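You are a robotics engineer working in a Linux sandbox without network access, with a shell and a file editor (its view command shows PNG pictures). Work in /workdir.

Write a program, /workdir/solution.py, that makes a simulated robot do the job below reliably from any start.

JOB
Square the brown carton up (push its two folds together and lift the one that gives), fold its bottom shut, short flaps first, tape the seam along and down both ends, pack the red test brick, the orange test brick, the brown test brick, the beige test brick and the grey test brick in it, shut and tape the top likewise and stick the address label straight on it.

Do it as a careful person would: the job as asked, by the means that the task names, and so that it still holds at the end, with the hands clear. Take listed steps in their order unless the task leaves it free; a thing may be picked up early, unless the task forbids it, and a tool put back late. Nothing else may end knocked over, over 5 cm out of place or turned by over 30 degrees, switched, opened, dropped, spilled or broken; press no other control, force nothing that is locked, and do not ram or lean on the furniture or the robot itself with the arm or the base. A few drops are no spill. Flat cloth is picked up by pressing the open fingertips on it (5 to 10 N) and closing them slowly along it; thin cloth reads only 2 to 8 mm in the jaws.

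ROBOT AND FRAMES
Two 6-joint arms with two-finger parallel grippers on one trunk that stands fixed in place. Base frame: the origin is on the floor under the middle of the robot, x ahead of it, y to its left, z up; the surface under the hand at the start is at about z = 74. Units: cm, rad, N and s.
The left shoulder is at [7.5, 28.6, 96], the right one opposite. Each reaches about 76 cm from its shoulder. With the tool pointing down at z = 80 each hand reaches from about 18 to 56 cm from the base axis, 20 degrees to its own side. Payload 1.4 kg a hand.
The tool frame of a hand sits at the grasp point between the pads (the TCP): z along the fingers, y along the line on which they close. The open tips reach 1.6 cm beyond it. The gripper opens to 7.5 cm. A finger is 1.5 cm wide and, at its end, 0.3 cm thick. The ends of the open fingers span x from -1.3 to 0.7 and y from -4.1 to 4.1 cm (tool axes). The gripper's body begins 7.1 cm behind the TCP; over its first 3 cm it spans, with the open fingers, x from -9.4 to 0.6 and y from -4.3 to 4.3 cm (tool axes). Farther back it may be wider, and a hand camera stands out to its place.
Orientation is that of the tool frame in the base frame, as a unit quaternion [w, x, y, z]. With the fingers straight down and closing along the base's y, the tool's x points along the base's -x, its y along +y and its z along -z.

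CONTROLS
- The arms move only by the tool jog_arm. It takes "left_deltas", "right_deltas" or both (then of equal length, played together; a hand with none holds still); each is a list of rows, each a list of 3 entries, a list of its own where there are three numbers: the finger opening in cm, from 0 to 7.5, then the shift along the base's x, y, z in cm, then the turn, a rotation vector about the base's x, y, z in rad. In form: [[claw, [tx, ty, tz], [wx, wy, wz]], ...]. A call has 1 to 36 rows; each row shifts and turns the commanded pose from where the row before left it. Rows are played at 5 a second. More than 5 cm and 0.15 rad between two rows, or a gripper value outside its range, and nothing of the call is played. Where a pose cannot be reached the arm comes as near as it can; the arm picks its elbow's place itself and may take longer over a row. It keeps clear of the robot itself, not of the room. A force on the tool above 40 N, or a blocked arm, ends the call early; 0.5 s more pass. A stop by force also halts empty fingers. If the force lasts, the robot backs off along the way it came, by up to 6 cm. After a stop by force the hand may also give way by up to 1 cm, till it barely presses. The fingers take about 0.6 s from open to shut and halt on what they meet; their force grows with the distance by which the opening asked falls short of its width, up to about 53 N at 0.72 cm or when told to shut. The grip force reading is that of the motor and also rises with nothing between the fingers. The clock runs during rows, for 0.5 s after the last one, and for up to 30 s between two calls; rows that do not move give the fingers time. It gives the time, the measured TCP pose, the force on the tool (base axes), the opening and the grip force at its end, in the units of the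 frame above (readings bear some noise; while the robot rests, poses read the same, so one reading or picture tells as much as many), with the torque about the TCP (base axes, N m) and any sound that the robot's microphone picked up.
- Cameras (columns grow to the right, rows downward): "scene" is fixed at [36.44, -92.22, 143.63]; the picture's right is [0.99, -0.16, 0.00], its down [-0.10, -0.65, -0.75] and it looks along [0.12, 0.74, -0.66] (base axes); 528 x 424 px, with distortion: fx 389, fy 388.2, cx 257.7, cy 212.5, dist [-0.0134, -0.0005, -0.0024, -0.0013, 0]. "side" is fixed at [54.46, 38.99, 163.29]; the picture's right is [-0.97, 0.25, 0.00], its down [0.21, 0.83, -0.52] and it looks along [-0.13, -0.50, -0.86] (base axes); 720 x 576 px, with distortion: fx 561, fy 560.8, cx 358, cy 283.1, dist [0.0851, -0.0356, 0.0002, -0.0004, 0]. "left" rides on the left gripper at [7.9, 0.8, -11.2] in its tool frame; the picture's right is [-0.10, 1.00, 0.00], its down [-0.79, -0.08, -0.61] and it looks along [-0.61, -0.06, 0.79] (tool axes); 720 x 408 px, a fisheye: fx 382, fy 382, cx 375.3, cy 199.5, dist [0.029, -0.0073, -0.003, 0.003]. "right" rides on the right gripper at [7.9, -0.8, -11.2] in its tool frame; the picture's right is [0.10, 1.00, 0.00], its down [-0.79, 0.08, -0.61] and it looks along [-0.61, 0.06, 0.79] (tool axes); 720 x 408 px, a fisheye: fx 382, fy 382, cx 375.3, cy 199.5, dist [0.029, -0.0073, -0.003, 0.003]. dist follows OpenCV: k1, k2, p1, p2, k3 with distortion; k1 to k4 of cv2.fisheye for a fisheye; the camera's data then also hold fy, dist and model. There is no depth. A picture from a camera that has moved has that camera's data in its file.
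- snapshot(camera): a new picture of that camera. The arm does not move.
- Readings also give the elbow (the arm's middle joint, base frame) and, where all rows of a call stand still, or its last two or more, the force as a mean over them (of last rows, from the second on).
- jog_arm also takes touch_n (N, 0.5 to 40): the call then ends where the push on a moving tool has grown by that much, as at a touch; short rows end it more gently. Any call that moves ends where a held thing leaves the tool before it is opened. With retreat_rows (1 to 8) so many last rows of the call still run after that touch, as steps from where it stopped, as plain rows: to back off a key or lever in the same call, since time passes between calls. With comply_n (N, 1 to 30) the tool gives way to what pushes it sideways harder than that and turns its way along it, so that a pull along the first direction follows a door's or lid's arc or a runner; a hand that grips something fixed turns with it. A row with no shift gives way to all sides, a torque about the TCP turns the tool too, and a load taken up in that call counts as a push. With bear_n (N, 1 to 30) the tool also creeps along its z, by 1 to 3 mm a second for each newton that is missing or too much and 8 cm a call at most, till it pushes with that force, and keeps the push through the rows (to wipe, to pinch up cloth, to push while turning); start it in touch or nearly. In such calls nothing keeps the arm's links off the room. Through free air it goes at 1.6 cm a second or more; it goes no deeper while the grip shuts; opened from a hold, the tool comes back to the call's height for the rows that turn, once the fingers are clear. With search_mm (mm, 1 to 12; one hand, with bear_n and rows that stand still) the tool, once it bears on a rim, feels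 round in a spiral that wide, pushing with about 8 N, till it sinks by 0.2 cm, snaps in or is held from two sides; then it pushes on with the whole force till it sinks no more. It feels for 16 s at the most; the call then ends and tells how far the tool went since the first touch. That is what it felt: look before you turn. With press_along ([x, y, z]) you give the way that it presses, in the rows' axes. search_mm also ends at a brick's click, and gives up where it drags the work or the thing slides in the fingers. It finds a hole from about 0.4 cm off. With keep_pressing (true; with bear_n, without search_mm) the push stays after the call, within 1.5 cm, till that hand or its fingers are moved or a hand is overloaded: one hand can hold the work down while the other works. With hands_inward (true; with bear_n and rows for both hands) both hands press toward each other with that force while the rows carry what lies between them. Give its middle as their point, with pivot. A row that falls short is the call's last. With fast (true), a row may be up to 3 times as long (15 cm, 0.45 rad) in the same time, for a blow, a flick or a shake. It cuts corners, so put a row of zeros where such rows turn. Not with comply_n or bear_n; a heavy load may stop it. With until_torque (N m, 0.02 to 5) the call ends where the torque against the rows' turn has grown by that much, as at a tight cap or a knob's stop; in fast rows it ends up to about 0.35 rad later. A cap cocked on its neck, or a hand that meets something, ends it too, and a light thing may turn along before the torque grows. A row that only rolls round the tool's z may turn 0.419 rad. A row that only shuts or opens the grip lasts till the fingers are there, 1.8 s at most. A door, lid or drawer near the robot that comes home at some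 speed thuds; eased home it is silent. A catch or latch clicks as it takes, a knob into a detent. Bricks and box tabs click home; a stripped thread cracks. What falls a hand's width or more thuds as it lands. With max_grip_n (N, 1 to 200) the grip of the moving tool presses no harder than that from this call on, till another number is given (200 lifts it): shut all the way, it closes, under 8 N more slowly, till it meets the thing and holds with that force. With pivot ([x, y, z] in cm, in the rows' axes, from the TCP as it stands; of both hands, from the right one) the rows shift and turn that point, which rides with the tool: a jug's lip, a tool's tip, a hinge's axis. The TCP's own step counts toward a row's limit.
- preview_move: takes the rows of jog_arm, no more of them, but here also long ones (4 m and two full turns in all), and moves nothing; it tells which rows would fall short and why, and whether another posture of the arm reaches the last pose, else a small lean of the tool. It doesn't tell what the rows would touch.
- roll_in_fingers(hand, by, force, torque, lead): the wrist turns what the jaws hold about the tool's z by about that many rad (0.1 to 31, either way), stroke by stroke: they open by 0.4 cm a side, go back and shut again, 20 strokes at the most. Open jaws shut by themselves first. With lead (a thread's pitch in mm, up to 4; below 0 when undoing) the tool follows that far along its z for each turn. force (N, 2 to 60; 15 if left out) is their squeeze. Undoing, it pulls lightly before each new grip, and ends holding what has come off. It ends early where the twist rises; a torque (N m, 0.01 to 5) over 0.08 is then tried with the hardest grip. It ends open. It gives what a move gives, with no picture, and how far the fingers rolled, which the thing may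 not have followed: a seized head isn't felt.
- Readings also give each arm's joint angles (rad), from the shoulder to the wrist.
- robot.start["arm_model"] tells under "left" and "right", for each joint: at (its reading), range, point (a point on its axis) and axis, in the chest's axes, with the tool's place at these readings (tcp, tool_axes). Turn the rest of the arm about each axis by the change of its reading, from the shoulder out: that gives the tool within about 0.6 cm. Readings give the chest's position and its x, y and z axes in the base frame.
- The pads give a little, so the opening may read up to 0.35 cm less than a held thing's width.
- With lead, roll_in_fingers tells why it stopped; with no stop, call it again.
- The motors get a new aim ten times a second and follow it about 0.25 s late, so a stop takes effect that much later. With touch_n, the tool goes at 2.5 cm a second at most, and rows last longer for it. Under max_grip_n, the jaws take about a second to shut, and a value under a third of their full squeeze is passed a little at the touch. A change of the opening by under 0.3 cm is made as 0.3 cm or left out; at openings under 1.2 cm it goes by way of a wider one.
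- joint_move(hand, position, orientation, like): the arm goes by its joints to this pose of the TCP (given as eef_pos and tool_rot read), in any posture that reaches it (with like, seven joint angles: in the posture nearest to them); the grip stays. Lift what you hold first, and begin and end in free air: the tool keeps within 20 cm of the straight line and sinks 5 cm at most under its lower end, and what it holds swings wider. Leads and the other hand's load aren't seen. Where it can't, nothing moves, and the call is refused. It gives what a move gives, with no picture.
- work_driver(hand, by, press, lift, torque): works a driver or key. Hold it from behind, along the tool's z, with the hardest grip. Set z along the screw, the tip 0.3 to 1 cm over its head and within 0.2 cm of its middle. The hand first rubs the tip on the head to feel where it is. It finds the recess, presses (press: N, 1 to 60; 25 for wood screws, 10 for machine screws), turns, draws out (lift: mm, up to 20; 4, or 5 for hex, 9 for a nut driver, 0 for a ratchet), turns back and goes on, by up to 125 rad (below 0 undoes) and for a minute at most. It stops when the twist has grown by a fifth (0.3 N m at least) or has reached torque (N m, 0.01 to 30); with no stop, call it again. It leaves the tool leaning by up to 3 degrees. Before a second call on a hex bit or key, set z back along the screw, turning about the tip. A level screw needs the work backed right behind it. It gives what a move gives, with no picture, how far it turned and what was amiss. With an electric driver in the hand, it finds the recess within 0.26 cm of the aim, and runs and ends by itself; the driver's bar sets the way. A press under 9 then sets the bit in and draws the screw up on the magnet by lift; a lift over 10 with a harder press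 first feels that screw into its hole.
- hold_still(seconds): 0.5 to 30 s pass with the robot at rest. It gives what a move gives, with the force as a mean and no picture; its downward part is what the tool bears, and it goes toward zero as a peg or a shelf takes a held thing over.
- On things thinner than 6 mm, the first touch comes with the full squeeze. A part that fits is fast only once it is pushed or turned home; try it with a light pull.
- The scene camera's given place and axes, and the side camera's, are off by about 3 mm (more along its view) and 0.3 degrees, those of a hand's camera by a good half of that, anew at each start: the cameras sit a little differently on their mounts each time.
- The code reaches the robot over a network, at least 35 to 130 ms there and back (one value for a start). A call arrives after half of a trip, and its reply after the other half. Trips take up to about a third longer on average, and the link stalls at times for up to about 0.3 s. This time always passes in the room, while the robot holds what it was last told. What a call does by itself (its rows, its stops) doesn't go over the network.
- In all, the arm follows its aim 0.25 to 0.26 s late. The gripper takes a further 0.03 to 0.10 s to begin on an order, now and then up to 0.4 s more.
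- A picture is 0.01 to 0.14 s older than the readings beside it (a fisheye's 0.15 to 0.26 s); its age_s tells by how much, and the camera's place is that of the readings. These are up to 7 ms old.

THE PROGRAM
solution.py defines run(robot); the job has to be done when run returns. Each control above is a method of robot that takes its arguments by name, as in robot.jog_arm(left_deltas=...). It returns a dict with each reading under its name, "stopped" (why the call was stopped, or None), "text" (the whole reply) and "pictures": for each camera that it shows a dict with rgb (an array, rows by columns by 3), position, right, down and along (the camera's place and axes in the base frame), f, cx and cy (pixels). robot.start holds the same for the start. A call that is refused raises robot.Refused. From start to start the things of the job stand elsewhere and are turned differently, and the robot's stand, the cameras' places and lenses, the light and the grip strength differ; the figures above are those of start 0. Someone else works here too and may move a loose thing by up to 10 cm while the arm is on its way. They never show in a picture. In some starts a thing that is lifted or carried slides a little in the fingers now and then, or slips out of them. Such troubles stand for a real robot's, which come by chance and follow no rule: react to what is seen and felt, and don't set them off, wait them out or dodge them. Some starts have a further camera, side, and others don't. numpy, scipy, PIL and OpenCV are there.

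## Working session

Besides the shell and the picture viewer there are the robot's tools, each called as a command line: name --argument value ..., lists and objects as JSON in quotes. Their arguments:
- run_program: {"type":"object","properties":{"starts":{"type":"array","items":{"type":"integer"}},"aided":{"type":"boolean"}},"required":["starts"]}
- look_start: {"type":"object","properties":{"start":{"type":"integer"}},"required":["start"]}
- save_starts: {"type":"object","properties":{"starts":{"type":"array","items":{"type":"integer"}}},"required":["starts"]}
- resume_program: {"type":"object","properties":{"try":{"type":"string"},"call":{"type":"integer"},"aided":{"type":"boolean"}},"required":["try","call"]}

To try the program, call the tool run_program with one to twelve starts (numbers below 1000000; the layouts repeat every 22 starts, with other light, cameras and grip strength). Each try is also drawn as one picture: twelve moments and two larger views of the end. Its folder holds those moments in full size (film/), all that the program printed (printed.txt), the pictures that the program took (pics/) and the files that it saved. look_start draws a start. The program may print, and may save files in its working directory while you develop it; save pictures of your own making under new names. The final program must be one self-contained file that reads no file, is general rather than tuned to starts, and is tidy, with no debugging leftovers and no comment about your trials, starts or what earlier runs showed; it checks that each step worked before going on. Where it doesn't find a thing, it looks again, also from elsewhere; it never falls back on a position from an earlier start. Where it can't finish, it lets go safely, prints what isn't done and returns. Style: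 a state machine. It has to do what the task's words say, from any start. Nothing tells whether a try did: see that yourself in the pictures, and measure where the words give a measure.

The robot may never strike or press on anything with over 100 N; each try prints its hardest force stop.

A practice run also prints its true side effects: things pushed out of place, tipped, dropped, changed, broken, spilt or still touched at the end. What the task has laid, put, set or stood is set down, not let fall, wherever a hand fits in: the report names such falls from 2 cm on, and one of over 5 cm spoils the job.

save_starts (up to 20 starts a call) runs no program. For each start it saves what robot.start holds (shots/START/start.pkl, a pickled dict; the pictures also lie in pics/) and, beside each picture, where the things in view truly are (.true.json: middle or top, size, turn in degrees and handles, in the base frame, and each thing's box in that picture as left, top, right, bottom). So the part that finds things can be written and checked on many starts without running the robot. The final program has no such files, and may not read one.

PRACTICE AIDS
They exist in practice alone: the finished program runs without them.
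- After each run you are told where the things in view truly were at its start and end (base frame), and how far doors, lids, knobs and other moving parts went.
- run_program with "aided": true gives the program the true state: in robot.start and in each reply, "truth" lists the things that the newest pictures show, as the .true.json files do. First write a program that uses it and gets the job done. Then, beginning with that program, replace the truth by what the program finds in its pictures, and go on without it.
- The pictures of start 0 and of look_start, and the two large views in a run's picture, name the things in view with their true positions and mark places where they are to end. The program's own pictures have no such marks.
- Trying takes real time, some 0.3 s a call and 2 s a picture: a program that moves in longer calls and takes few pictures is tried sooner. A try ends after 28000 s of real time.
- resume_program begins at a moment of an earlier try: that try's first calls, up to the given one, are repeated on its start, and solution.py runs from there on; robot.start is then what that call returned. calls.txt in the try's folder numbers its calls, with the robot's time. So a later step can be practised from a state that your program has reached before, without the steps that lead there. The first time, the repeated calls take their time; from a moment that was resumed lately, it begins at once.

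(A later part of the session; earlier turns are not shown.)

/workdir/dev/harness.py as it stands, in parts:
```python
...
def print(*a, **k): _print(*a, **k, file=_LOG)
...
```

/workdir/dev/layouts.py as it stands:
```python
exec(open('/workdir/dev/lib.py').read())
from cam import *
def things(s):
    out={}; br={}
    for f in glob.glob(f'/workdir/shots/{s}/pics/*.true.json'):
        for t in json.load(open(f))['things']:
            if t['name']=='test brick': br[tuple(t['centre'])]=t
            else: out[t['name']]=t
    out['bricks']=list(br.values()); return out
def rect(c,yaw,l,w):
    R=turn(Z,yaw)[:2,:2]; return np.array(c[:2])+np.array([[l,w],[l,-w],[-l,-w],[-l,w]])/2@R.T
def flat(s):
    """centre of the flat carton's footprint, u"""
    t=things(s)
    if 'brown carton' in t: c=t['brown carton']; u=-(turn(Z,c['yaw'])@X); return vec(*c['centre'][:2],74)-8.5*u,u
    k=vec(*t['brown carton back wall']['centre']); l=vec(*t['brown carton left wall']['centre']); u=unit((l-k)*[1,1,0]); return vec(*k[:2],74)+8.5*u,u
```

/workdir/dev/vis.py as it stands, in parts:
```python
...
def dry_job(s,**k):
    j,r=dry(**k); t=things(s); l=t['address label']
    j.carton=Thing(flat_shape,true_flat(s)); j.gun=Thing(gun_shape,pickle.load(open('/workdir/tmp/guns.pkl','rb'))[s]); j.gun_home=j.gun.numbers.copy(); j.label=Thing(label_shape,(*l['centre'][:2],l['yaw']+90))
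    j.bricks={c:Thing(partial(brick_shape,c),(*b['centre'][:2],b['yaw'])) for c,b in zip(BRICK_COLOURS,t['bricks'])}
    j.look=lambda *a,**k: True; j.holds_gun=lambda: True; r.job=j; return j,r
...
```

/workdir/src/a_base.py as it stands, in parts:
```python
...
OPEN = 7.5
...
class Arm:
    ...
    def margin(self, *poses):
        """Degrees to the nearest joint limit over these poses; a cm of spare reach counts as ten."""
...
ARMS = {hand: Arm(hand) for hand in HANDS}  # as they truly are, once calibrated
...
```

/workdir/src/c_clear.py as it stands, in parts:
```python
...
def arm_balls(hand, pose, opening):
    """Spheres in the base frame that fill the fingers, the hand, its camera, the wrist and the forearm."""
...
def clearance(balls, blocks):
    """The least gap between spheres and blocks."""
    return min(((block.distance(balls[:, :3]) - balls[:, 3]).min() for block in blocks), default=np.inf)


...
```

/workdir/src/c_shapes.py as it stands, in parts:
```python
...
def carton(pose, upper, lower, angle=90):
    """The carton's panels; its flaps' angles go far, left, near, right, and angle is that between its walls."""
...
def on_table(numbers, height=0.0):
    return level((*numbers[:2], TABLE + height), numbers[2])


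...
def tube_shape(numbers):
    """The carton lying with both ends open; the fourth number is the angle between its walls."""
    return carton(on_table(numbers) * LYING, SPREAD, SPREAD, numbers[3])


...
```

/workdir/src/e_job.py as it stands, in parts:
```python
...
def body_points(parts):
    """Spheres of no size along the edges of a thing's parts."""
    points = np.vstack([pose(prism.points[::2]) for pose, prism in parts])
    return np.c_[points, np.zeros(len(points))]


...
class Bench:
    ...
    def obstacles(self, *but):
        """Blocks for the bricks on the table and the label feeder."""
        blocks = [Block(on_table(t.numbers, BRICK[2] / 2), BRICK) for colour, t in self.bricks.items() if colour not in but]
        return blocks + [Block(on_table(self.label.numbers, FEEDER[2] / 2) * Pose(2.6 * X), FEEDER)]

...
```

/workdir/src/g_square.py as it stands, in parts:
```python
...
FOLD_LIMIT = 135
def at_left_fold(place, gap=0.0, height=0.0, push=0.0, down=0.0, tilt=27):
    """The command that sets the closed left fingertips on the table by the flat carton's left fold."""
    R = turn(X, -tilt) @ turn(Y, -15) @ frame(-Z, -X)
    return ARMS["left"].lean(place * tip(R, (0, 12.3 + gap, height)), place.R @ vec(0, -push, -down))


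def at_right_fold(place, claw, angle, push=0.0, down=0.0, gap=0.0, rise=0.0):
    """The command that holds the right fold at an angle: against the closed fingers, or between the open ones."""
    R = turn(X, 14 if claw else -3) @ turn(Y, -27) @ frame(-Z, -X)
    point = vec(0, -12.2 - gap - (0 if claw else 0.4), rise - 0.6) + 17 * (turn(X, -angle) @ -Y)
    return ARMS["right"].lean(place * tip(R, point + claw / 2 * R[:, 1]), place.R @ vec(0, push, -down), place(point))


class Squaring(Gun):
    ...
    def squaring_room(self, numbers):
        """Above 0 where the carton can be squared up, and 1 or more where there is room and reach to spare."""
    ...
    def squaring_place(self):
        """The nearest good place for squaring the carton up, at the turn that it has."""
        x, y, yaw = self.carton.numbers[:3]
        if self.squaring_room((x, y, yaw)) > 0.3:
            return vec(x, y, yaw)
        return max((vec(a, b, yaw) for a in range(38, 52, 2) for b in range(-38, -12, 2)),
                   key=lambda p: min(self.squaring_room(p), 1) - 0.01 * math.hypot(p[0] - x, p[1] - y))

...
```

run_program --starts '[88,93,105,104]' --aided true

```text
start 88: the program ran to its end; ended at 100 s after 46 calls; force stops 0; side effects: none; picture: runs/057_start88/film.png
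truly, at the start (base frame, cm): brown carton middle [46.6, -28.2, 74.2], turned -61.0 degrees; test brick middle [32.8, -7.7, 75.6], turned -122.0 degrees; brown carton inside top [42.7, -30.3, 82.8], turned -61.0 degrees; test brick middle [44.5, -3.2, 75.6], turned -171.0 degrees; test brick middle [46.0, 20.8, 75.6], turned 151.0 degrees; test brick middle [36.4, 11.6, 75.6], turned -100.0 degrees; test brick middle [45.9, 7.2, 75.6], turned -55.0 degrees; address label middle [58.7, -6.2, 81.5], turned -91.0 degrees; brown carton left bottom flap middle [37.0, -29.4, 74.9], turned to 0.0 degrees (shut 90.0, open 0.0); brown carton left wall middle [44.9, -25.1, 74.9], turned to 2.0 degrees (shut 90.0, open 0.0); brown carton front bottom flap middle [38.3, -32.7, 74.2], turned to 0.0 degrees (shut 90.0, open 0.0); brown carton left top flap middle [52.8, -20.8, 74.9], turned to 0.0 degrees (shut 90.0, open 0.0); brown carton front top flap middle [54.8, -23.7, 74.2], turned to 0.0 degrees (shut 90.0, open 0.0); brown carton back bottom flap middle [46.5, -47.6, 75.2], turned to 0.0 degrees (shut 90.0, open 0.0); brown carton back wall middle [54.7, -43.1, 75.2], turned to 178.0 degrees (shut 90.0, open 0.0); label feeder middle [61.3, -6.2, 77.7], turned -91.0 degrees
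truly, at the end (base frame, cm): brown carton middle [43.7, -24.0, 74.2], turned -62.0 degrees; test brick middle [32.8, -7.7, 75.6], turned -122.0 degrees; brown carton inside top [39.7, -26.1, 82.8], turned -62.0 degrees; test brick middle [44.5, -3.2, 75.6], turned -171.0 degrees; test brick middle [46.0, 20.8, 75.6], turned 151.0 degrees; test brick middle [36.4, 11.6, 75.6], turned -100.0 degrees; test brick middle [45.9, 7.2, 75.6], turned -55.0 degrees; address label middle [58.7, -6.2, 81.5], turned -91.0 degrees; brown carton back wall middle [51.5, -39.1, 75.2], turned to 178.0 degrees (shut 90.0, open 0.0); brown carton right bottom flap middle [45.2, -46.3, 74.5], turned to -0.0 degrees (shut 90.0, open 0.0); brown carton left wall middle [42.1, -20.9, 74.9], turned to 2.0 degrees (shut 90.0, open 0.0); brown carton back bottom flap middle [43.2, -43.4, 75.2], turned to 0.0 degrees (shut 90.0, open 0.0); brown carton back top flap middle [59.9, -34.7, 75.2], turned to 0.0 degrees (shut 90.0, open 0.0); brown carton left bottom flap middle [34.1, -25.0, 74.9], turned to 0.0 degrees (shut 90.0, open 0.0); brown carton left top flap middle [50.0, -16.7, 74.9], turned to 0.0 degrees (shut 90.0, open 0.0); brown carton front bottom flap middle [35.4, -28.3, 74.2], turned to 0.1 degrees (shut 90.0, open 0.0)
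truly, parts that move: brown carton left bottom flap turns from 90 (shut) to 0 (open) degrees: 0 at the start, 0 to 0 on the way, 0 at the end; brown carton left wall turns from 90 (shut) to 0 (open) degrees: 2 at the start, 2 to 2 on the way, 2 at the end; brown carton front bottom flap turns from 90 (shut) to 0 (open) degrees: 0 at the start, 0 to 0.1 on the way, 0.1 at the end; brown carton left top flap turns from 90 (shut) to 0 (open) degrees: 0 at the start, 0 to 0 on the way, 0 at the end; brown carton front top flap turns from 90 (shut) to 0 (open) degrees: 0 at the start, 0 to 0 on the way, 0 at the end; brown carton back bottom flap turns from 90 (shut) to 0 (open) degrees: 0 at the start, 0 to 0 on the way, 0 at the end; brown carton back wall turns from 90 (shut) to 0 (open) degrees: 178 at the start, 178 to 178 on the way, 178 at the end; brown carton right bottom flap turns from 90 (shut) to 0 (open) degrees: -0 at the start, -0 to -0 on the way, -0 at the end

start 93: the program ran to its end; ended at 112 s after 57 calls; force stops 0; side effects: none; picture: runs/057_start93/film.png
truly, at the start (base frame, cm): test brick middle [41.5, 0.0, 75.6], turned 161.0 degrees; brown carton inside top [47.5, -26.5, 82.8], turned -90.0 degrees; test brick middle [62.4, 11.6, 75.6], turned 161.0 degrees; test brick middle [46.0, -10.4, 75.6], turned 5.0 degrees; test brick middle [50.2, 13.1, 75.6], turned 167.0 degrees; test brick middle [55.0, -6.0, 75.6], turned -97.0 degrees; address label middle [63.5, -2.0, 81.5], turned -90.0 degrees; brown carton left bottom flap middle [43.0, -23.0, 74.9], turned to 0.0 degrees (shut 90.0, open 0.0); brown carton front bottom flap middle [42.6, -26.5, 74.2], turned to 0.0 degrees (shut 90.0, open 0.0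); brown carton left wall middle [52.0, -23.0, 74.9], turned to 2.0 degrees (shut 90.0, open 0.0); brown carton back bottom flap middle [42.6, -43.5, 75.2], turned to 0.0 degrees (shut 90.0, open 0.0); brown carton right bottom flap middle [43.0, -47.0, 74.5], turned to -0.0 degrees (shut 90.0, open 0.0); brown carton left top flap middle [61.0, -23.0, 74.9], turned to 0.0 degrees (shut 90.0, open 0.0); brown carton back wall middle [52.0, -43.5, 75.2], turned to 178.0 degrees (shut 90.0, open 0.0); brown carton front top flap middle [61.4, -26.5, 74.2], turned to 0.0 degrees (shut 90.0, open 0.0); brown carton right wall middle [52.0, -47.0, 74.5], turned to 2.0 degrees (shut 90.0, open 0.0)
truly, at the end (base frame, cm): brown carton middle [43.4, -33.2, 74.2], turned -76.0 degrees; test brick middle [41.5, 0.0, 75.6], turned 161.0 degrees; brown carton inside top [39.1, -34.3, 82.8], turned -76.0 degrees; test brick middle [62.4, 11.6, 75.6], turned 161.0 degrees; test brick middle [46.0, -10.4, 75.6], turned 5.0 degrees; test brick middle [50.2, 13.1, 75.6], turned 167.0 degrees; test brick middle [55.0, -6.0, 75.6], turned -97.0 degrees; address label middle [63.5, -2.0, 81.5], turned -90.0 degrees; brown carton back wall middle [47.6, -49.6, 75.2], turned to 178.0 degrees (shut 90.0, open 0.0); brown carton left wall middle [42.5, -29.8, 74.9], turned to 2.0 degrees (shut 90.0, open 0.0); brown carton front bottom flap middle [34.3, -35.5, 74.2], turned to 0.1 degrees (shut 90.0, open 0.0); brown carton back bottom flap middle [38.5, -51.9, 75.2], turned to 0.0 degrees (shut 90.0, open 0.0); brown carton left bottom flap middle [33.8, -32.0, 74.9], turned to 0.0 degrees (shut 90.0, open 0.0); brown carton right wall middle [48.5, -53.0, 74.5], turned to 2.0 degrees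 (shut 90.0, open 0.0); brown carton front top flap middle [52.5, -30.8, 74.2], turned to 0.0 degrees (shut 90.0, open 0.0); brown carton back top flap middle [56.7, -47.3, 75.2], turned to 0.0 degrees (shut 90.0, open 0.0)
truly, parts that move: brown carton left bottom flap turns from 90 (shut) to 0 (open) degrees: 0 at the start, 0 to 0 on the way, 0 at the end; brown carton front bottom flap turns from 90 (shut) to 0 (open) degrees: 0 at the start, 0 to 0.1 on the way, 0.1 at the end; brown carton left wall turns from 90 (shut) to 0 (open) degrees: 2 at the start, 2 to 2 on the way, 2 at the end; brown carton back bottom flap turns from 90 (shut) to 0 (open) degrees: 0 at the start, 0 to 0 on the way, 0 at the end; brown carton right bottom flap turns from 90 (shut) to 0 (open) degrees: -0 at the start, -0 to -0 on the way, -0 at the end; brown carton left top flap turns from 90 (shut) to 0 (open) degrees: 0 at the start, 0 to 0 on the way, 0 at the end; brown carton back wall turns from 90 (shut) to 0 (open) degrees: 178 at the start, 178 to 178 on the way, 178 at the end; brown carton front top flap turns from 90 (shut) to 0 (open) degrees: 0 at the start, 0 to 0 on the way, 0 at the end

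start 105: the program ran to its end; ended at 114 s after 57 calls; force stops 0; side effects: none; picture: runs/057_start105/film.png
truly, at the start (base frame, cm): brown carton middle [48.4, -13.6, 74.2], turned -71.0 degrees; test brick middle [61.1, 32.3, 75.6], turned 88.0 degrees; brown carton inside top [44.2, -15.1, 82.8], turned -71.0 degrees; test brick middle [38.6, 10.4, 75.6], turned -9.0 degrees; test brick middle [49.1, 8.0, 75.6], turned -82.0 degrees; test brick middle [45.0, 31.7, 75.6], turned 88.0 degrees; test brick middle [53.9, 19.7, 75.6], turned 26.0 degrees; address label middle [66.4, 12.6, 81.5], turned -84.0 degrees; brown carton left bottom flap middle [38.7, -13.3, 74.9], turned to 0.0 degrees (shut 90.0, open 0.0); brown carton front bottom flap middle [39.5, -16.7, 74.2], turned to 0.0 degrees (shut 90.0, open 0.0); brown carton left wall middle [47.2, -10.3, 74.9], turned to 2.0 degrees (shut 90.0, open 0.0); brown carton left top flap middle [55.7, -7.4, 74.9], turned to 0.0 degrees (shut 90.0, open 0.0); brown carton front top flap middle [57.2, -10.6, 74.2], turned to 0.0 degrees (shut 90.0, open 0.0); brown carton back bottom flap middle [45.0, -32.8, 75.2], turned to 0.0 degrees (shut 90.0, open 0.0); brown carton back wall middle [53.9, -29.7, 75.2], turned to 178.0 degrees (shut 90.0, open 0.0)
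truly, at the end (base frame, cm): brown carton middle [45.7, -21.1, 74.2], turned -67.0 degrees; test brick middle [61.1, 32.3, 75.6], turned 88.0 degrees; brown carton inside top [41.6, -22.8, 82.8], turned -67.0 degrees; test brick middle [38.6, 10.4, 75.6], turned -9.0 degrees; test brick middle [49.1, 8.0, 75.6], turned -82.0 degrees; test brick middle [45.0, 31.7, 75.6], turned 88.0 degrees; test brick middle [53.9, 19.7, 75.6], turned 26.0 degrees; address label middle [66.4, 12.6, 81.5], turned -84.0 degrees; brown carton back wall middle [52.3, -36.7, 75.2], turned to 178.0 degrees (shut 90.0, open 0.0); brown carton back bottom flap middle [43.7, -40.4, 75.2], turned to 0.0 degrees (shut 90.0, open 0.0); brown carton front bottom flap middle [37.1, -24.7, 74.2], turned to 0.1 degrees (shut 90.0, open 0.0); brown carton left wall middle [44.4, -17.8, 74.9], turned to 2.0 degrees (shut 90.0, open 0.0); brown carton left bottom flap middle [36.1, -21.3, 74.9], turned to 0.0 degrees (shut 90.0, open 0.0); brown carton back top flap middle [61.0, -33.1, 75.2], turned to 0.0 degrees (shut 90.0, open 0.0); brown carton front top flap middle [54.4, -17.4, 74.2], turned to 0.0 degrees (shut 90.0, open 0.0); brown carton left top flap middle [52.7, -14.3, 74.9], turned to 0.0 degrees (shut 90.0, open 0.0)
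truly, parts that move: brown carton left bottom flap turns from 90 (shut) to 0 (open) degrees: 0 at the start, 0 to 0 on the way, 0 at the end; brown carton front bottom flap turns from 90 (shut) to 0 (open) degrees: 0 at the start, 0 to 0.1 on the way, 0.1 at the end; brown carton left wall turns from 90 (shut) to 0 (open) degrees: 2 at the start, 2 to 2 on the way, 2 at the end; brown carton left top flap turns from 90 (shut) to 0 (open) degrees: 0 at the start, 0 to 0 on the way, 0 at the end; brown carton front top flap turns from 90 (shut) to 0 (open) degrees: 0 at the start, 0 to 0 on the way, 0 at the end; brown carton back bottom flap turns from 90 (shut) to 0 (open) degrees: 0 at the start, 0 to 0 on the way, 0 at the end; brown carton back wall turns from 90 (shut) to 0 (open) degrees: 178 at the start, 178 to 178 on the way, 178 at the end; brown carton right bottom flap turns from 90 (shut) to 0 (open) degrees: -0 at the start, -0 to -0 on the way, -0 at the end

start 104: the program ran to its end; ended at 139 s after 61 calls; force stops 0; side effects: none; picture: runs/057_start104/film.png
truly, at the start (base frame, cm): brown carton middle [45.1, -23.4, 74.2], turned -77.0 degrees; test brick middle [37.1, 27.7, 75.6], turned -15.0 degrees; brown carton inside top [40.7, -24.4, 82.8], turned -77.0 degrees; test brick middle [40.3, 5.7, 75.6], turned -17.0 degrees; test brick middle [28.6, -3.7, 75.6], turned 31.0 degrees; test brick middle [34.7, 14.3, 75.6], turned -9.0 degrees; test brick middle [47.9, 17.0, 75.6], turned -171.0 degrees; address label middle [54.4, 1.0, 81.5], turned -111.0 degrees; brown carton left bottom flap middle [35.5, -22.0, 74.9], turned to 0.0 degrees (shut 90.0, open 0.0); brown carton front bottom flap middle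 [36.0, -25.5, 74.2], turned to 0.0 degrees (shut 90.0, open 0.0); brown carton left wall middle [44.3, -19.9, 74.9], turned to 2.0 degrees (shut 90.0, open 0.0); brown carton left top flap middle [53.0, -17.9, 74.9], turned to 0.0 degrees (shut 90.0, open 0.0); brown carton front top flap middle [54.2, -21.2, 74.2], turned to 0.0 degrees (shut 90.0, open 0.0); brown carton back bottom flap middle [39.9, -42.1, 75.2], turned to 0.0 degrees (shut 90.0, open 0.0); brown carton back wall middle [49.0, -39.9, 75.2], turned to 178.0 degrees (shut 90.0, open 0.0); label feeder middle [56.8, 0.0, 77.7], turned -111.0 degrees
truly, at the end (base frame, cm): brown carton middle [44.7, -31.1, 74.2], turned -82.0 degrees; test brick middle [37.1, 27.7, 75.6], turned -15.0 degrees; brown carton inside top [40.3, -31.7, 82.8], turned -82.0 degrees; test brick middle [40.3, 5.7, 75.6], turned -17.0 degrees; test brick middle [28.6, -3.7, 75.6], turned 31.0 degrees; test brick middle [34.7, 14.3, 75.6], turned -9.0 degrees; test brick middle [47.9, 17.0, 75.6], turned -171.0 degrees; address label middle [54.4, 1.0, 81.5], turned -111.0 degrees; brown carton back wall middle [46.9, -47.5, 78.4], turned to 166.9 degrees (shut 90.0, open 0.0); brown carton back bottom flap middle [37.6, -48.8, 78.4], turned to 0.0 degrees (shut 90.0, open 0.0); brown carton back top flap middle [56.2, -46.3, 78.4], turned to 0.0 degrees (shut 90.0, open 0.0); brown carton right bottom flap middle [38.5, -52.5, 76.1], turned to -0.0 degrees (shut 90.0, open 0.0); brown carton left wall middle [44.2, -27.4, 76.5], turned to 13.1 degrees (shut 90.0, open 0.0); brown carton left bottom flap middle [35.3, -28.6, 76.5], turned to 0.0 degrees (shut 90.0, open 0.0); brown carton front bottom flap middle [35.4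, -32.4, 74.2], turned to 0.1 degrees (shut 90.0, open 0.0); brown carton left top flap middle [53.1, -26.2, 76.5], turned to 0.0 degrees (shut 90.0, open 0.0)
truly, parts that move: brown carton left bottom flap turns from 90 (shut) to 0 (open) degrees: 0 at the start, 0 to 0 on the way, 0 at the end; brown carton front bottom flap turns from 90 (shut) to 0 (open) degrees: 0 at the start, 0 to 0.1 on the way, 0.1 at the end; brown carton left wall turns from 90 (shut) to 0 (open) degrees: 2 at the start, 2 to 39.3 on the way, 13.1 at the end; brown carton left top flap turns from 90 (shut) to 0 (open) degrees: 0 at the start, 0 to 0 on the way, 0 at the end; brown carton front top flap turns from 90 (shut) to 0 (open) degrees: 0 at the start, 0 to 0.1 on the way, 0.1 at the end; brown carton back bottom flap turns from 90 (shut) to 0 (open) degrees: 0 at the start, 0 to 0 on the way, 0 at the end; brown carton back wall turns from 90 (shut) to 0 (open) degrees: 178 at the start, 140.7 to 178 on the way, 166.9 at the end; brown carton back top flap turns from 90 (shut) to 0 (open) degrees: 0 at the start, 0 to 0 on the way, 0 at the end
```

```bash
cd /workdir; for s in 88 93 105 104; do echo "--- $s"; dev/ol 057_start$s 230 | cut -c1-230; done
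```

```text
--- 88
== survey from #0 t0
   cal left [ 0.2  0.3 -0.1 -1.7  1.1 -3.3 -0.3  0.2  0.4]
   cal right [-0.9  0.4  0.1  0.4 -1.2  2.7 -0.1 -0.2 -0.1]
== clear_gun from #20 t27
   look [(24, 'right')] gun_shape True 51/66 [ 54.5 -65.   36.5] moved [-0.5 -0.6  0.1]
   look [(33, 'right')] gun_shape True 56/71 [ 41.  -66.3  20. ] moved [ 0.  -0.3  0. ]
== slide_carton from #33 t71
   look [(36, 'right')] flat_shape True 75/76 [ 46.5 -28.7  29. ] moved [ 0.  -0.4  0.6]
   TRUE #36 route 1.5 to [ 42.   -24.    28.38] carton [46.6, -28.2, 74.2] yaw -61.0 tilt 0
   look [(40, 'right'), (41, 'scene')] flat_shape True 235/241 [ 43.5 -24.2  27.5] moved [ 1.5 -0.2 -0.9]
== square from #41 t88
   look [(45, 'left'), (46, 'right')] tube_shape True 156/157 [ 43.6 -24.3  27.2   2.3] moved [ 0.1 -0.1 -0.3]
   SETBACK the carton has been moved slide_carton
--- 93
== survey from #0 t0
   cal left [-0.1  0.5 -0.2  1.8 -1.  -1.3 -0.8  1.6  0.3]
   cal right [ 0.6  0.1 -0.3  2.2  2.2 -2.9 -0.5  0.4  0. ]
== clear_gun from #20 t26
   look [(23, 'right')] gun_shape True 59/71 [ 56.2 -66.6   9.9] moved [ 0.  -0.1  0.1]
   look [(32, 'right')] gun_shape True 57/71 [ 48.2 -78.5 -10.7] moved [ 0.2 -0.5 -0.7]
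== slide_carton from #32 t66
   look [(35, 'right')] flat_shape True 74/76 [ 51.6 -26.    0. ] moved [ 0.2 -0.2  0.2]
   TRUE #35 route 1.5 to [ 38.   -36.    -0.18] carton [52.0, -26.5, 74.2] yaw -90.0 tilt 0
   look [(39, 'right'), (40, 'scene')] flat_shape True 206/211 [ 39.2 -35.2  13.1] moved [ 1.2  0.8 13.3]
   SETBACK the carton did not slide to its place None
== slide_carton from #40 t85
   look [(43, 'right')] flat_shape True 72/74 [ 39.3 -35.2  13.7] moved [0.1 0.  0.6]
   TRUE #43 route 1.5 to [ 40.   -34.    13.13] carton [39.8, -35.8, 74.2] yaw -77.0 tilt 0
   look [(47, 'right'), (48, 'scene')] flat_shape True 175/178 [ 40.4 -34.8  13.2] moved [ 0.4 -0.8  0.1]
   SETBACK the carton did not slide to its place None
== slide_carton from #48 t98
   look [(52, 'right')] flat_shape True 77/77 [ 40.6 -35.   13.5] moved [ 0.2 -0.2  0.3]
   TRUE #52 route 1.5 to [ 42.   -32.    13.24] carton [41.0, -35.5, 74.2] yaw -77.0 tilt 0
   look [(56, 'right'), (57, 'scene')] flat_shape True 189/192 [ 42.8 -32.5  14.2] moved [ 0.8 -0.5  1. ]
   SETBACK the carton did not slide to its place None
--- 105
== survey from #0 t0
   cal left [ 0.7  0.3 -0.3 -2.5  0.5  1.8 -0.1  0.8  0.4]
   cal right [-0.9  0.1 -0.1 -1.4 -1.8  0.3 -0.5  0.9 -0. ]
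== clear_gun from #20 t27
   look [(22, 'right')] gun_shape True 58/69 [ 64.2 -49.8  10.5] moved [-0.2 -0.3 -0.3]
   look [(32, 'right')] gun_shape True 55/67 [ 41.2 -66.1  19.9] moved [ 0.2 -0.1 -0.1]
== slide_carton from #32 t69
   look [(35, 'right')] flat_shape True 72/73 [ 48.4 -13.   18.5] moved [ 0.1 -0.   0. ]
   TRUE #35 route 1.5 to [ 46.   -20.    18.48] carton [48.4, -13.6, 74.2] yaw -71.0 tilt 0
   look [(39, 'right'), (40, 'scene')] flat_shape True 194/198 [ 46.9 -19.4  23. ] moved [0.9 0.6 4.5]
   SETBACK the carton did not slide to its place None
== slide_carton from #40 t87
   look [(44, 'right')] flat_shape True 72/72 [ 46.9 -19.3  23.4] moved [0.  0.2 0.4]
   TRUE #44 route 1.5 to [ 44.   -20.    22.99] carton [47.1, -20.1, 74.2] yaw -67.0 tilt 0
   look [(48, 'right'), (49, 'scene')] flat_shape True 192/206 [ 45.1 -20.   23. ] moved [ 1.1 -0.  -0. ]
   SETBACK the carton did not slide to its place None
== slide_carton from #49 t101
   look [(52, 'right')] flat_shape True 72/73 [ 45.2 -20.   22.9] moved [ 0.1 -0.  -0.1]
   TRUE #52 route 1.5 to [ 44.   -20.    22.95] carton [45.4, -20.7, 74.2] yaw -67.0 tilt 0
   look [(56, 'right'), (57, 'scene')] flat_shape True 197/201 [ 45.5 -20.4  22.4] moved [ 1.5 -0.4 -0.6]
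   SETBACK the carton did not slide to its place None
--- 104
== survey from #0 t0
   cal left [-1.2  0.4  0.   2.5 -1.7 -1.4 -1.1  0.5 -0.1]
   cal right [ 0.1  0.2 -0.1 -5.6  2.1 -2.9 -0.7  0.5  0.1]
== clear_gun from #20 t25
   look [(24, 'right')] gun_shape True 63/70 [ 52.8 -60.2  -5.3] moved [-0.2 -0.3  0.2]
   look [(33, 'right')] gun_shape True 62/73 [ 48.2 -72.2  -0.1] moved [ 0.2 -0.2 -0.1]
== slide_carton from #33 t65
   look [(36, 'right')] flat_shape True 75/75 [ 44.3 -23.8  13.6] moved [ 0.1 -0.3  0.3]
   TRUE #36 route 1.5 to [ 40.  -30.   13.3] carton [45.1, -23.4, 74.2] yaw -77.0 tilt 0
   look [(40, 'right'), (41, 'scene')] flat_shape True 189/197 [ 43.7 -29.2   7.9] moved [ 3.7  0.8 -5.4]
== square from #41 t81
   look [(45, 'left'), (46, 'right')] tube_shape True 155/159 [ 44.  -29.6   8.1   2.2] moved [ 0.3 -0.4  0.1]
   TRUE #49 th 2 carton [44.5, -28.7, 74.2] yaw -82.0 tilt 0; pe gun [45.8, -72.4, 76.9] yaw 0.0 tilt 0
   TRUE #50 th 42 lw 39; carton [44.6, -27.8, 74.2] yaw -81.0 tilt 0
   TRUE #50 closer 4.6 lw 39; carton [44.6, -27.8, 74.2] yaw -81.0 tilt 0
   TRUE #51 th 30 lw 26; carton [44.3, -27.8, 74.2] yaw -83.0 tilt 0
   TRUE #55 th 90 lw 14; carton [44.3, -27.8, 74.2] yaw -83.0 tilt 0
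   TRUE #57 over lw 13; carton [44.7, -31.1, 74.2] yaw -82.0 tilt 0
   look [(59, 'left'), (60, 'scene')] tube_shape False 104/249 [ 44.  -29.6   8.1  85. ] moved [0. 0. 0.]
   look [(59, 'left'), (60, 'scene'), (61, 'right')] tube_shape False 101/320 [ 44.  -29.6   8.1  85. ] moved [0. 0. 0.]
   SETBACK the carton does not stay square seek_carton
```

```bash
cd /workdir; ls runs/057_start104 runs/057_start104/film; sed -n '44,60p' runs/057_start104/calls.txt | cut -c1-150; grep -n "^#\(4[6-9]\|5\)" runs/057_start104/log.txt | cut -c1-200
```

```text
--
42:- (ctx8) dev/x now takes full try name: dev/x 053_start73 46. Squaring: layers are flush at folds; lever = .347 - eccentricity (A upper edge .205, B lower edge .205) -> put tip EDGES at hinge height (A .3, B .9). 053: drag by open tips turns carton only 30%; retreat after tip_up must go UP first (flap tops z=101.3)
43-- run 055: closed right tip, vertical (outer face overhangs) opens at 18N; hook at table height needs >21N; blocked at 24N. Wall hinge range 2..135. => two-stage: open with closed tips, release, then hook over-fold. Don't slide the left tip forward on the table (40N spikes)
runs/057_start104:
calls.txt
ckpt.pkl
film
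film.png
log.txt
pics
printed.txt
solution.py

runs/057_start104/film:
00_0s.png
01_10s.png
02_17s.png
03_24s.png
04_47s.png
05_59s.png
06_70s.png
07_81s.png
08_95s.png
09_112s.png
10_132s.png
11_139s.png
44 89.3 s jog_arm
45 89.4 s snapshot
46 89.5 s snapshot
47 92.6 s jog_arm
48 95.0 s jog_arm
49 98.4 s jog_arm
50 106.2 s jog_arm
51 110.0 s jog_arm
52 112.0 s jog_arm
53 113.5 s jog_arm
54 115.3 s jog_arm
55 122.5 s jog_arm
56 127.9 s jog_arm
57 132.0 s jog_arm
58 137.2 s jog_arm
59 137.2 s snapshot
60 137.3 s snapshot
```

View /workdir/runs/057_start104/film.png

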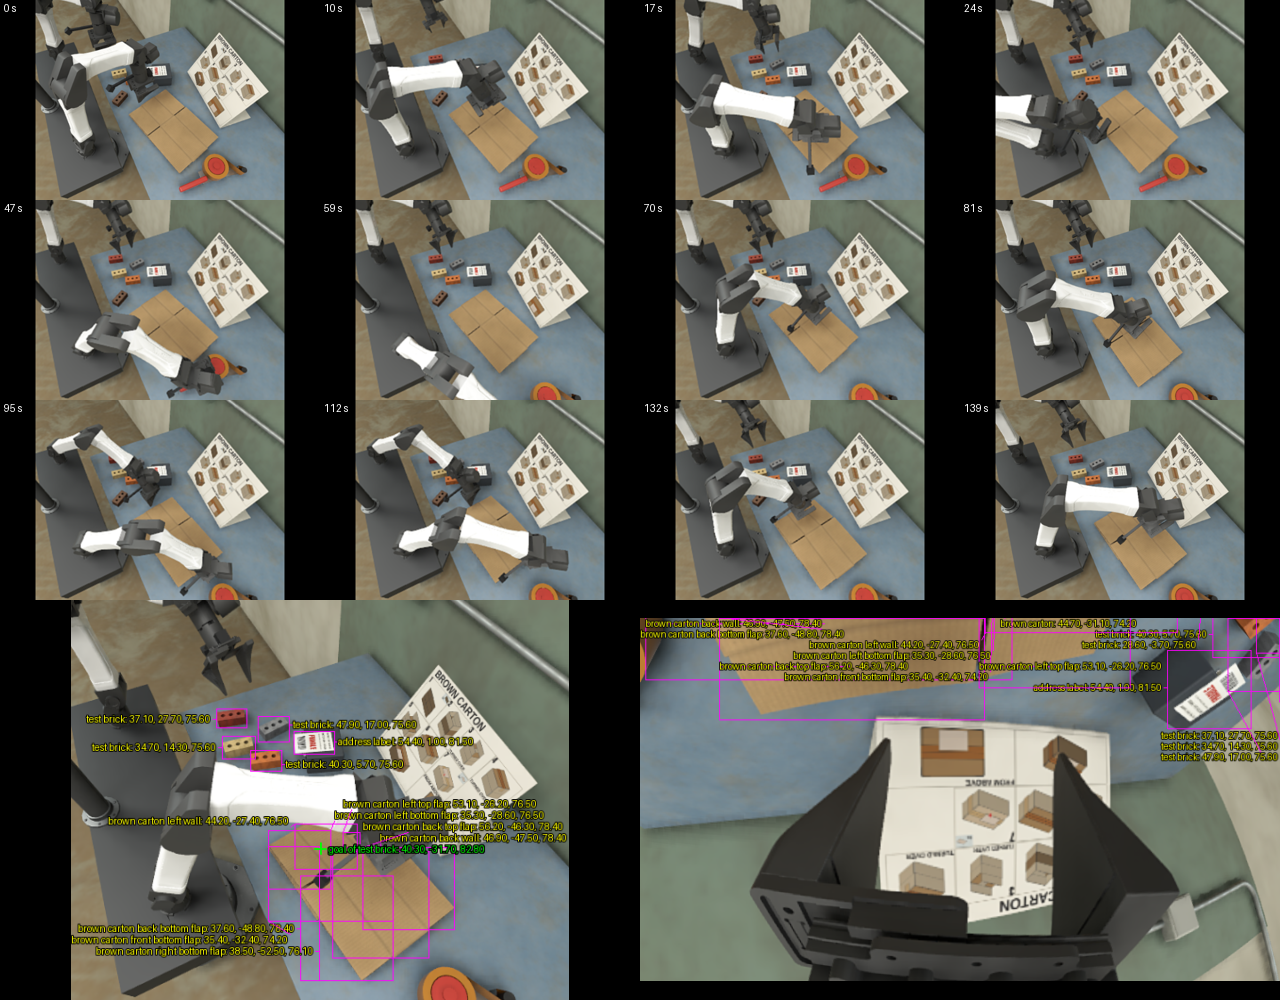

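```bash
cd /workdir && cat > tmp/t14.py <<'E'
exec(open('/workdir/dev/vis.py').read())
def comps(j,numbers):
    place = on_table(numbers)
    folded = body_points(tube_shape((*numbers[:3], FOLD_LIMIT)))
    hand = arm_balls("left", at_left_fold(place, gap=1.5), 0)
    return np.round([clearance(folded,j.obstacles()),clearance(hand,j.obstacles()),ARMS["left"].margin(at_left_fold(place, 1, push=21, down=12)),*(ARMS['right'].margin(at_right_fold(place, *state)) for state in ((0, 10, 21), (OPEN, 30, 0, 0, 2, 6), (OPEN, 80, 0, 0, 2, 6))),place((0,12,0))[0]],1)
for s,ps in ((0,[(42,-24,28.4),(43.6,-24.3,27.2)]),(5,[(38,-36,0),(39.2,-35.2,13.1),(42,-32,13.2),(42.8,-32.5,14.2)]),(17,[(46,-20,18.5),(46.9,-19.4,23),(44,-20,23),(45.5,-20.4,22.4)])):
    j,r=dry_job(s)
    for p in ps: print(s,p,comps(j,p),round(j.squaring_room(p),2))
for s in range(22):
    j,r=dry_job(s); g=j.squaring_place(); print(s,j.carton.numbers.round(0),g.round(0),comps(j,g),round(j.squaring_room(g),2))
E
python3 tmp/t14.py
```

```text
0 (42, -24, 28.4) [-0.1 -0.5 31.3 27.  -2.3 14.8 36.3] -0.81
0 (43.6, -24.3, 27.2) [  0.4   0.4  34.2  25.  -10.9  13.3  38.1] -1.61
5 (38, -36, 0) [ 5.6  4.3 29.5 40.3 24.  23.4 38. ] 1.13
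5 (39.2, -35.2, 13.1) [ 3.6  4.3 41.7 27.1  5.7 14.6 36.5] 0.46
5 (42, -32, 13.2) [ 1.7  1.5 45.6 30.8 10.4 17.5 39.3] 0.02
5 (42.8, -32.5, 14.2) [ 2.1  1.9 44.7 27.5 -1.9 15.2 39.9] -0.49
17 (46, -20, 18.5) [ 3.9  5.2 50.6 40.4 21.9 23.7 42.2] 0.97
17 (46.9, -19.4, 23) [ 3.   5.3 46.2 33.3  0.8 18.5 42.2] -0.15
17 (44, -20, 23) [ 3.1  7.  43.3 37.5 18.8 22.  39.3] 0.63
17 (45.5, -20.4, 22.4) [ 3.7  6.4 45.  35.2 11.1 20.2 40.9] 0.87
0 [ 47. -28.  29.] [ 40. -26.  29.] [ 0.5 -0.5 27.2 25.9  1.5 13.8 34.2] -0.78
1 [52. -6.  0.] [ 46. -16.   0.] [ 5.3  4.1 63.  60.  48.6 39.1 46. ] 1.03
2 [ 40. -18.   3.] [ 40. -24.   3.] [ 6.5  4.5 61.6 55.8 39.4 33.5 39.4] 1.2
3 [ 51. -19.   5.] [ 50. -28.   5.] [ 5.3  4.3 20.2 39.9 15.6 22.6 49. ] 1.1
4 [ 47. -12.   0.] [ 46. -20.   0.] [ 5.2  5.  59.7 58.6 44.4 36.8 46. ] 1.39
5 [ 52. -26.   0.] [ 38. -36.   0.] [ 5.6  4.3 29.5 40.3 24.  23.4 38. ] 1.13
6 [ 52. -23.  -2.] [ 46. -30.  -2.] [ 5.6  4.7 17.3 49.7 32.6 29.7 46.4] 1.29
7 [ 50. -11.   6.] [ 48. -20.   6.] [ 4.3  4.3 60.3 54.2 36.6 31.8 46.7] 1.1
8 [ 47. -12.   0.] [ 46. -20.   0.] [ 5.2  4.8 59.7 58.6 44.4 36.8 46. ] 1.34
9 [ 50. -13.  -2.] [ 50. -24.  -2.] [ 7.   4.9 23.8 56.3 38.4 32.7 50.4] 1.35
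10 [ 52. -12.   0.] [ 50. -22.   0.] [ 6.   4.1 41.2 56.8 38.8 32.9 50. ] 1.03
11 [ 47. -17.  10.] [ 47. -17.  10.] [ 3.5  2.3 64.4 53.9 36.3 31.7 45.3] 0.32
12 [ 39. -24.   2.] [ 38. -30.   2.] [ 4.6  4.6 57.  49.  32.4 28.4 37.6] 1.03
13 [ 51. -16.  -2.] [ 50. -26.  -2.] [ 4.2  4.8 12.2 53.2 35.5 31.  50.4] 1.1
14 [ 48. -13.  14.] [ 48. -20.  14.] [ 5.   4.  57.5 43.6 25.3 25.3 45.1] 1.0
15 [ 37. -17.   5.] [ 40. -26.   5.] [ 4.7  5.5 57.7 52.1 35.1 30.7 39. ] 1.29
16 [ 45. -23.  13.] [ 42. -32.  13.] [ 4.3  8.  45.8 31.1 10.9 17.7 39.3] 1.11
17 [ 48. -14.  19.] [ 46. -22.  19.] [ 5.1  6.3 48.4 36.5 14.7 21.1 42.1] 1.46
18 [ 47. -14.  -4.] [ 46. -22.  -4.] [ 6.2  4.  54.1 58.7 45.6 37.6 46.8] 1.01
19 [ 52. -23.  -5.] [ 44. -30.  -5.] [ 5.6  4.6 22.7 54.3 37.  32.4 45. ] 1.23
20 [39. -8. 22.] [ 42. -16.  22.] [ 5.7  4.8 46.4 47.4 30.4 28.4 37.5] 1.0
21 [44. -9. 16.] [ 44. -14.  16.] [ 4.5  4.8 57.8 54.8 37.3 32.5 40.7] 1.21
```

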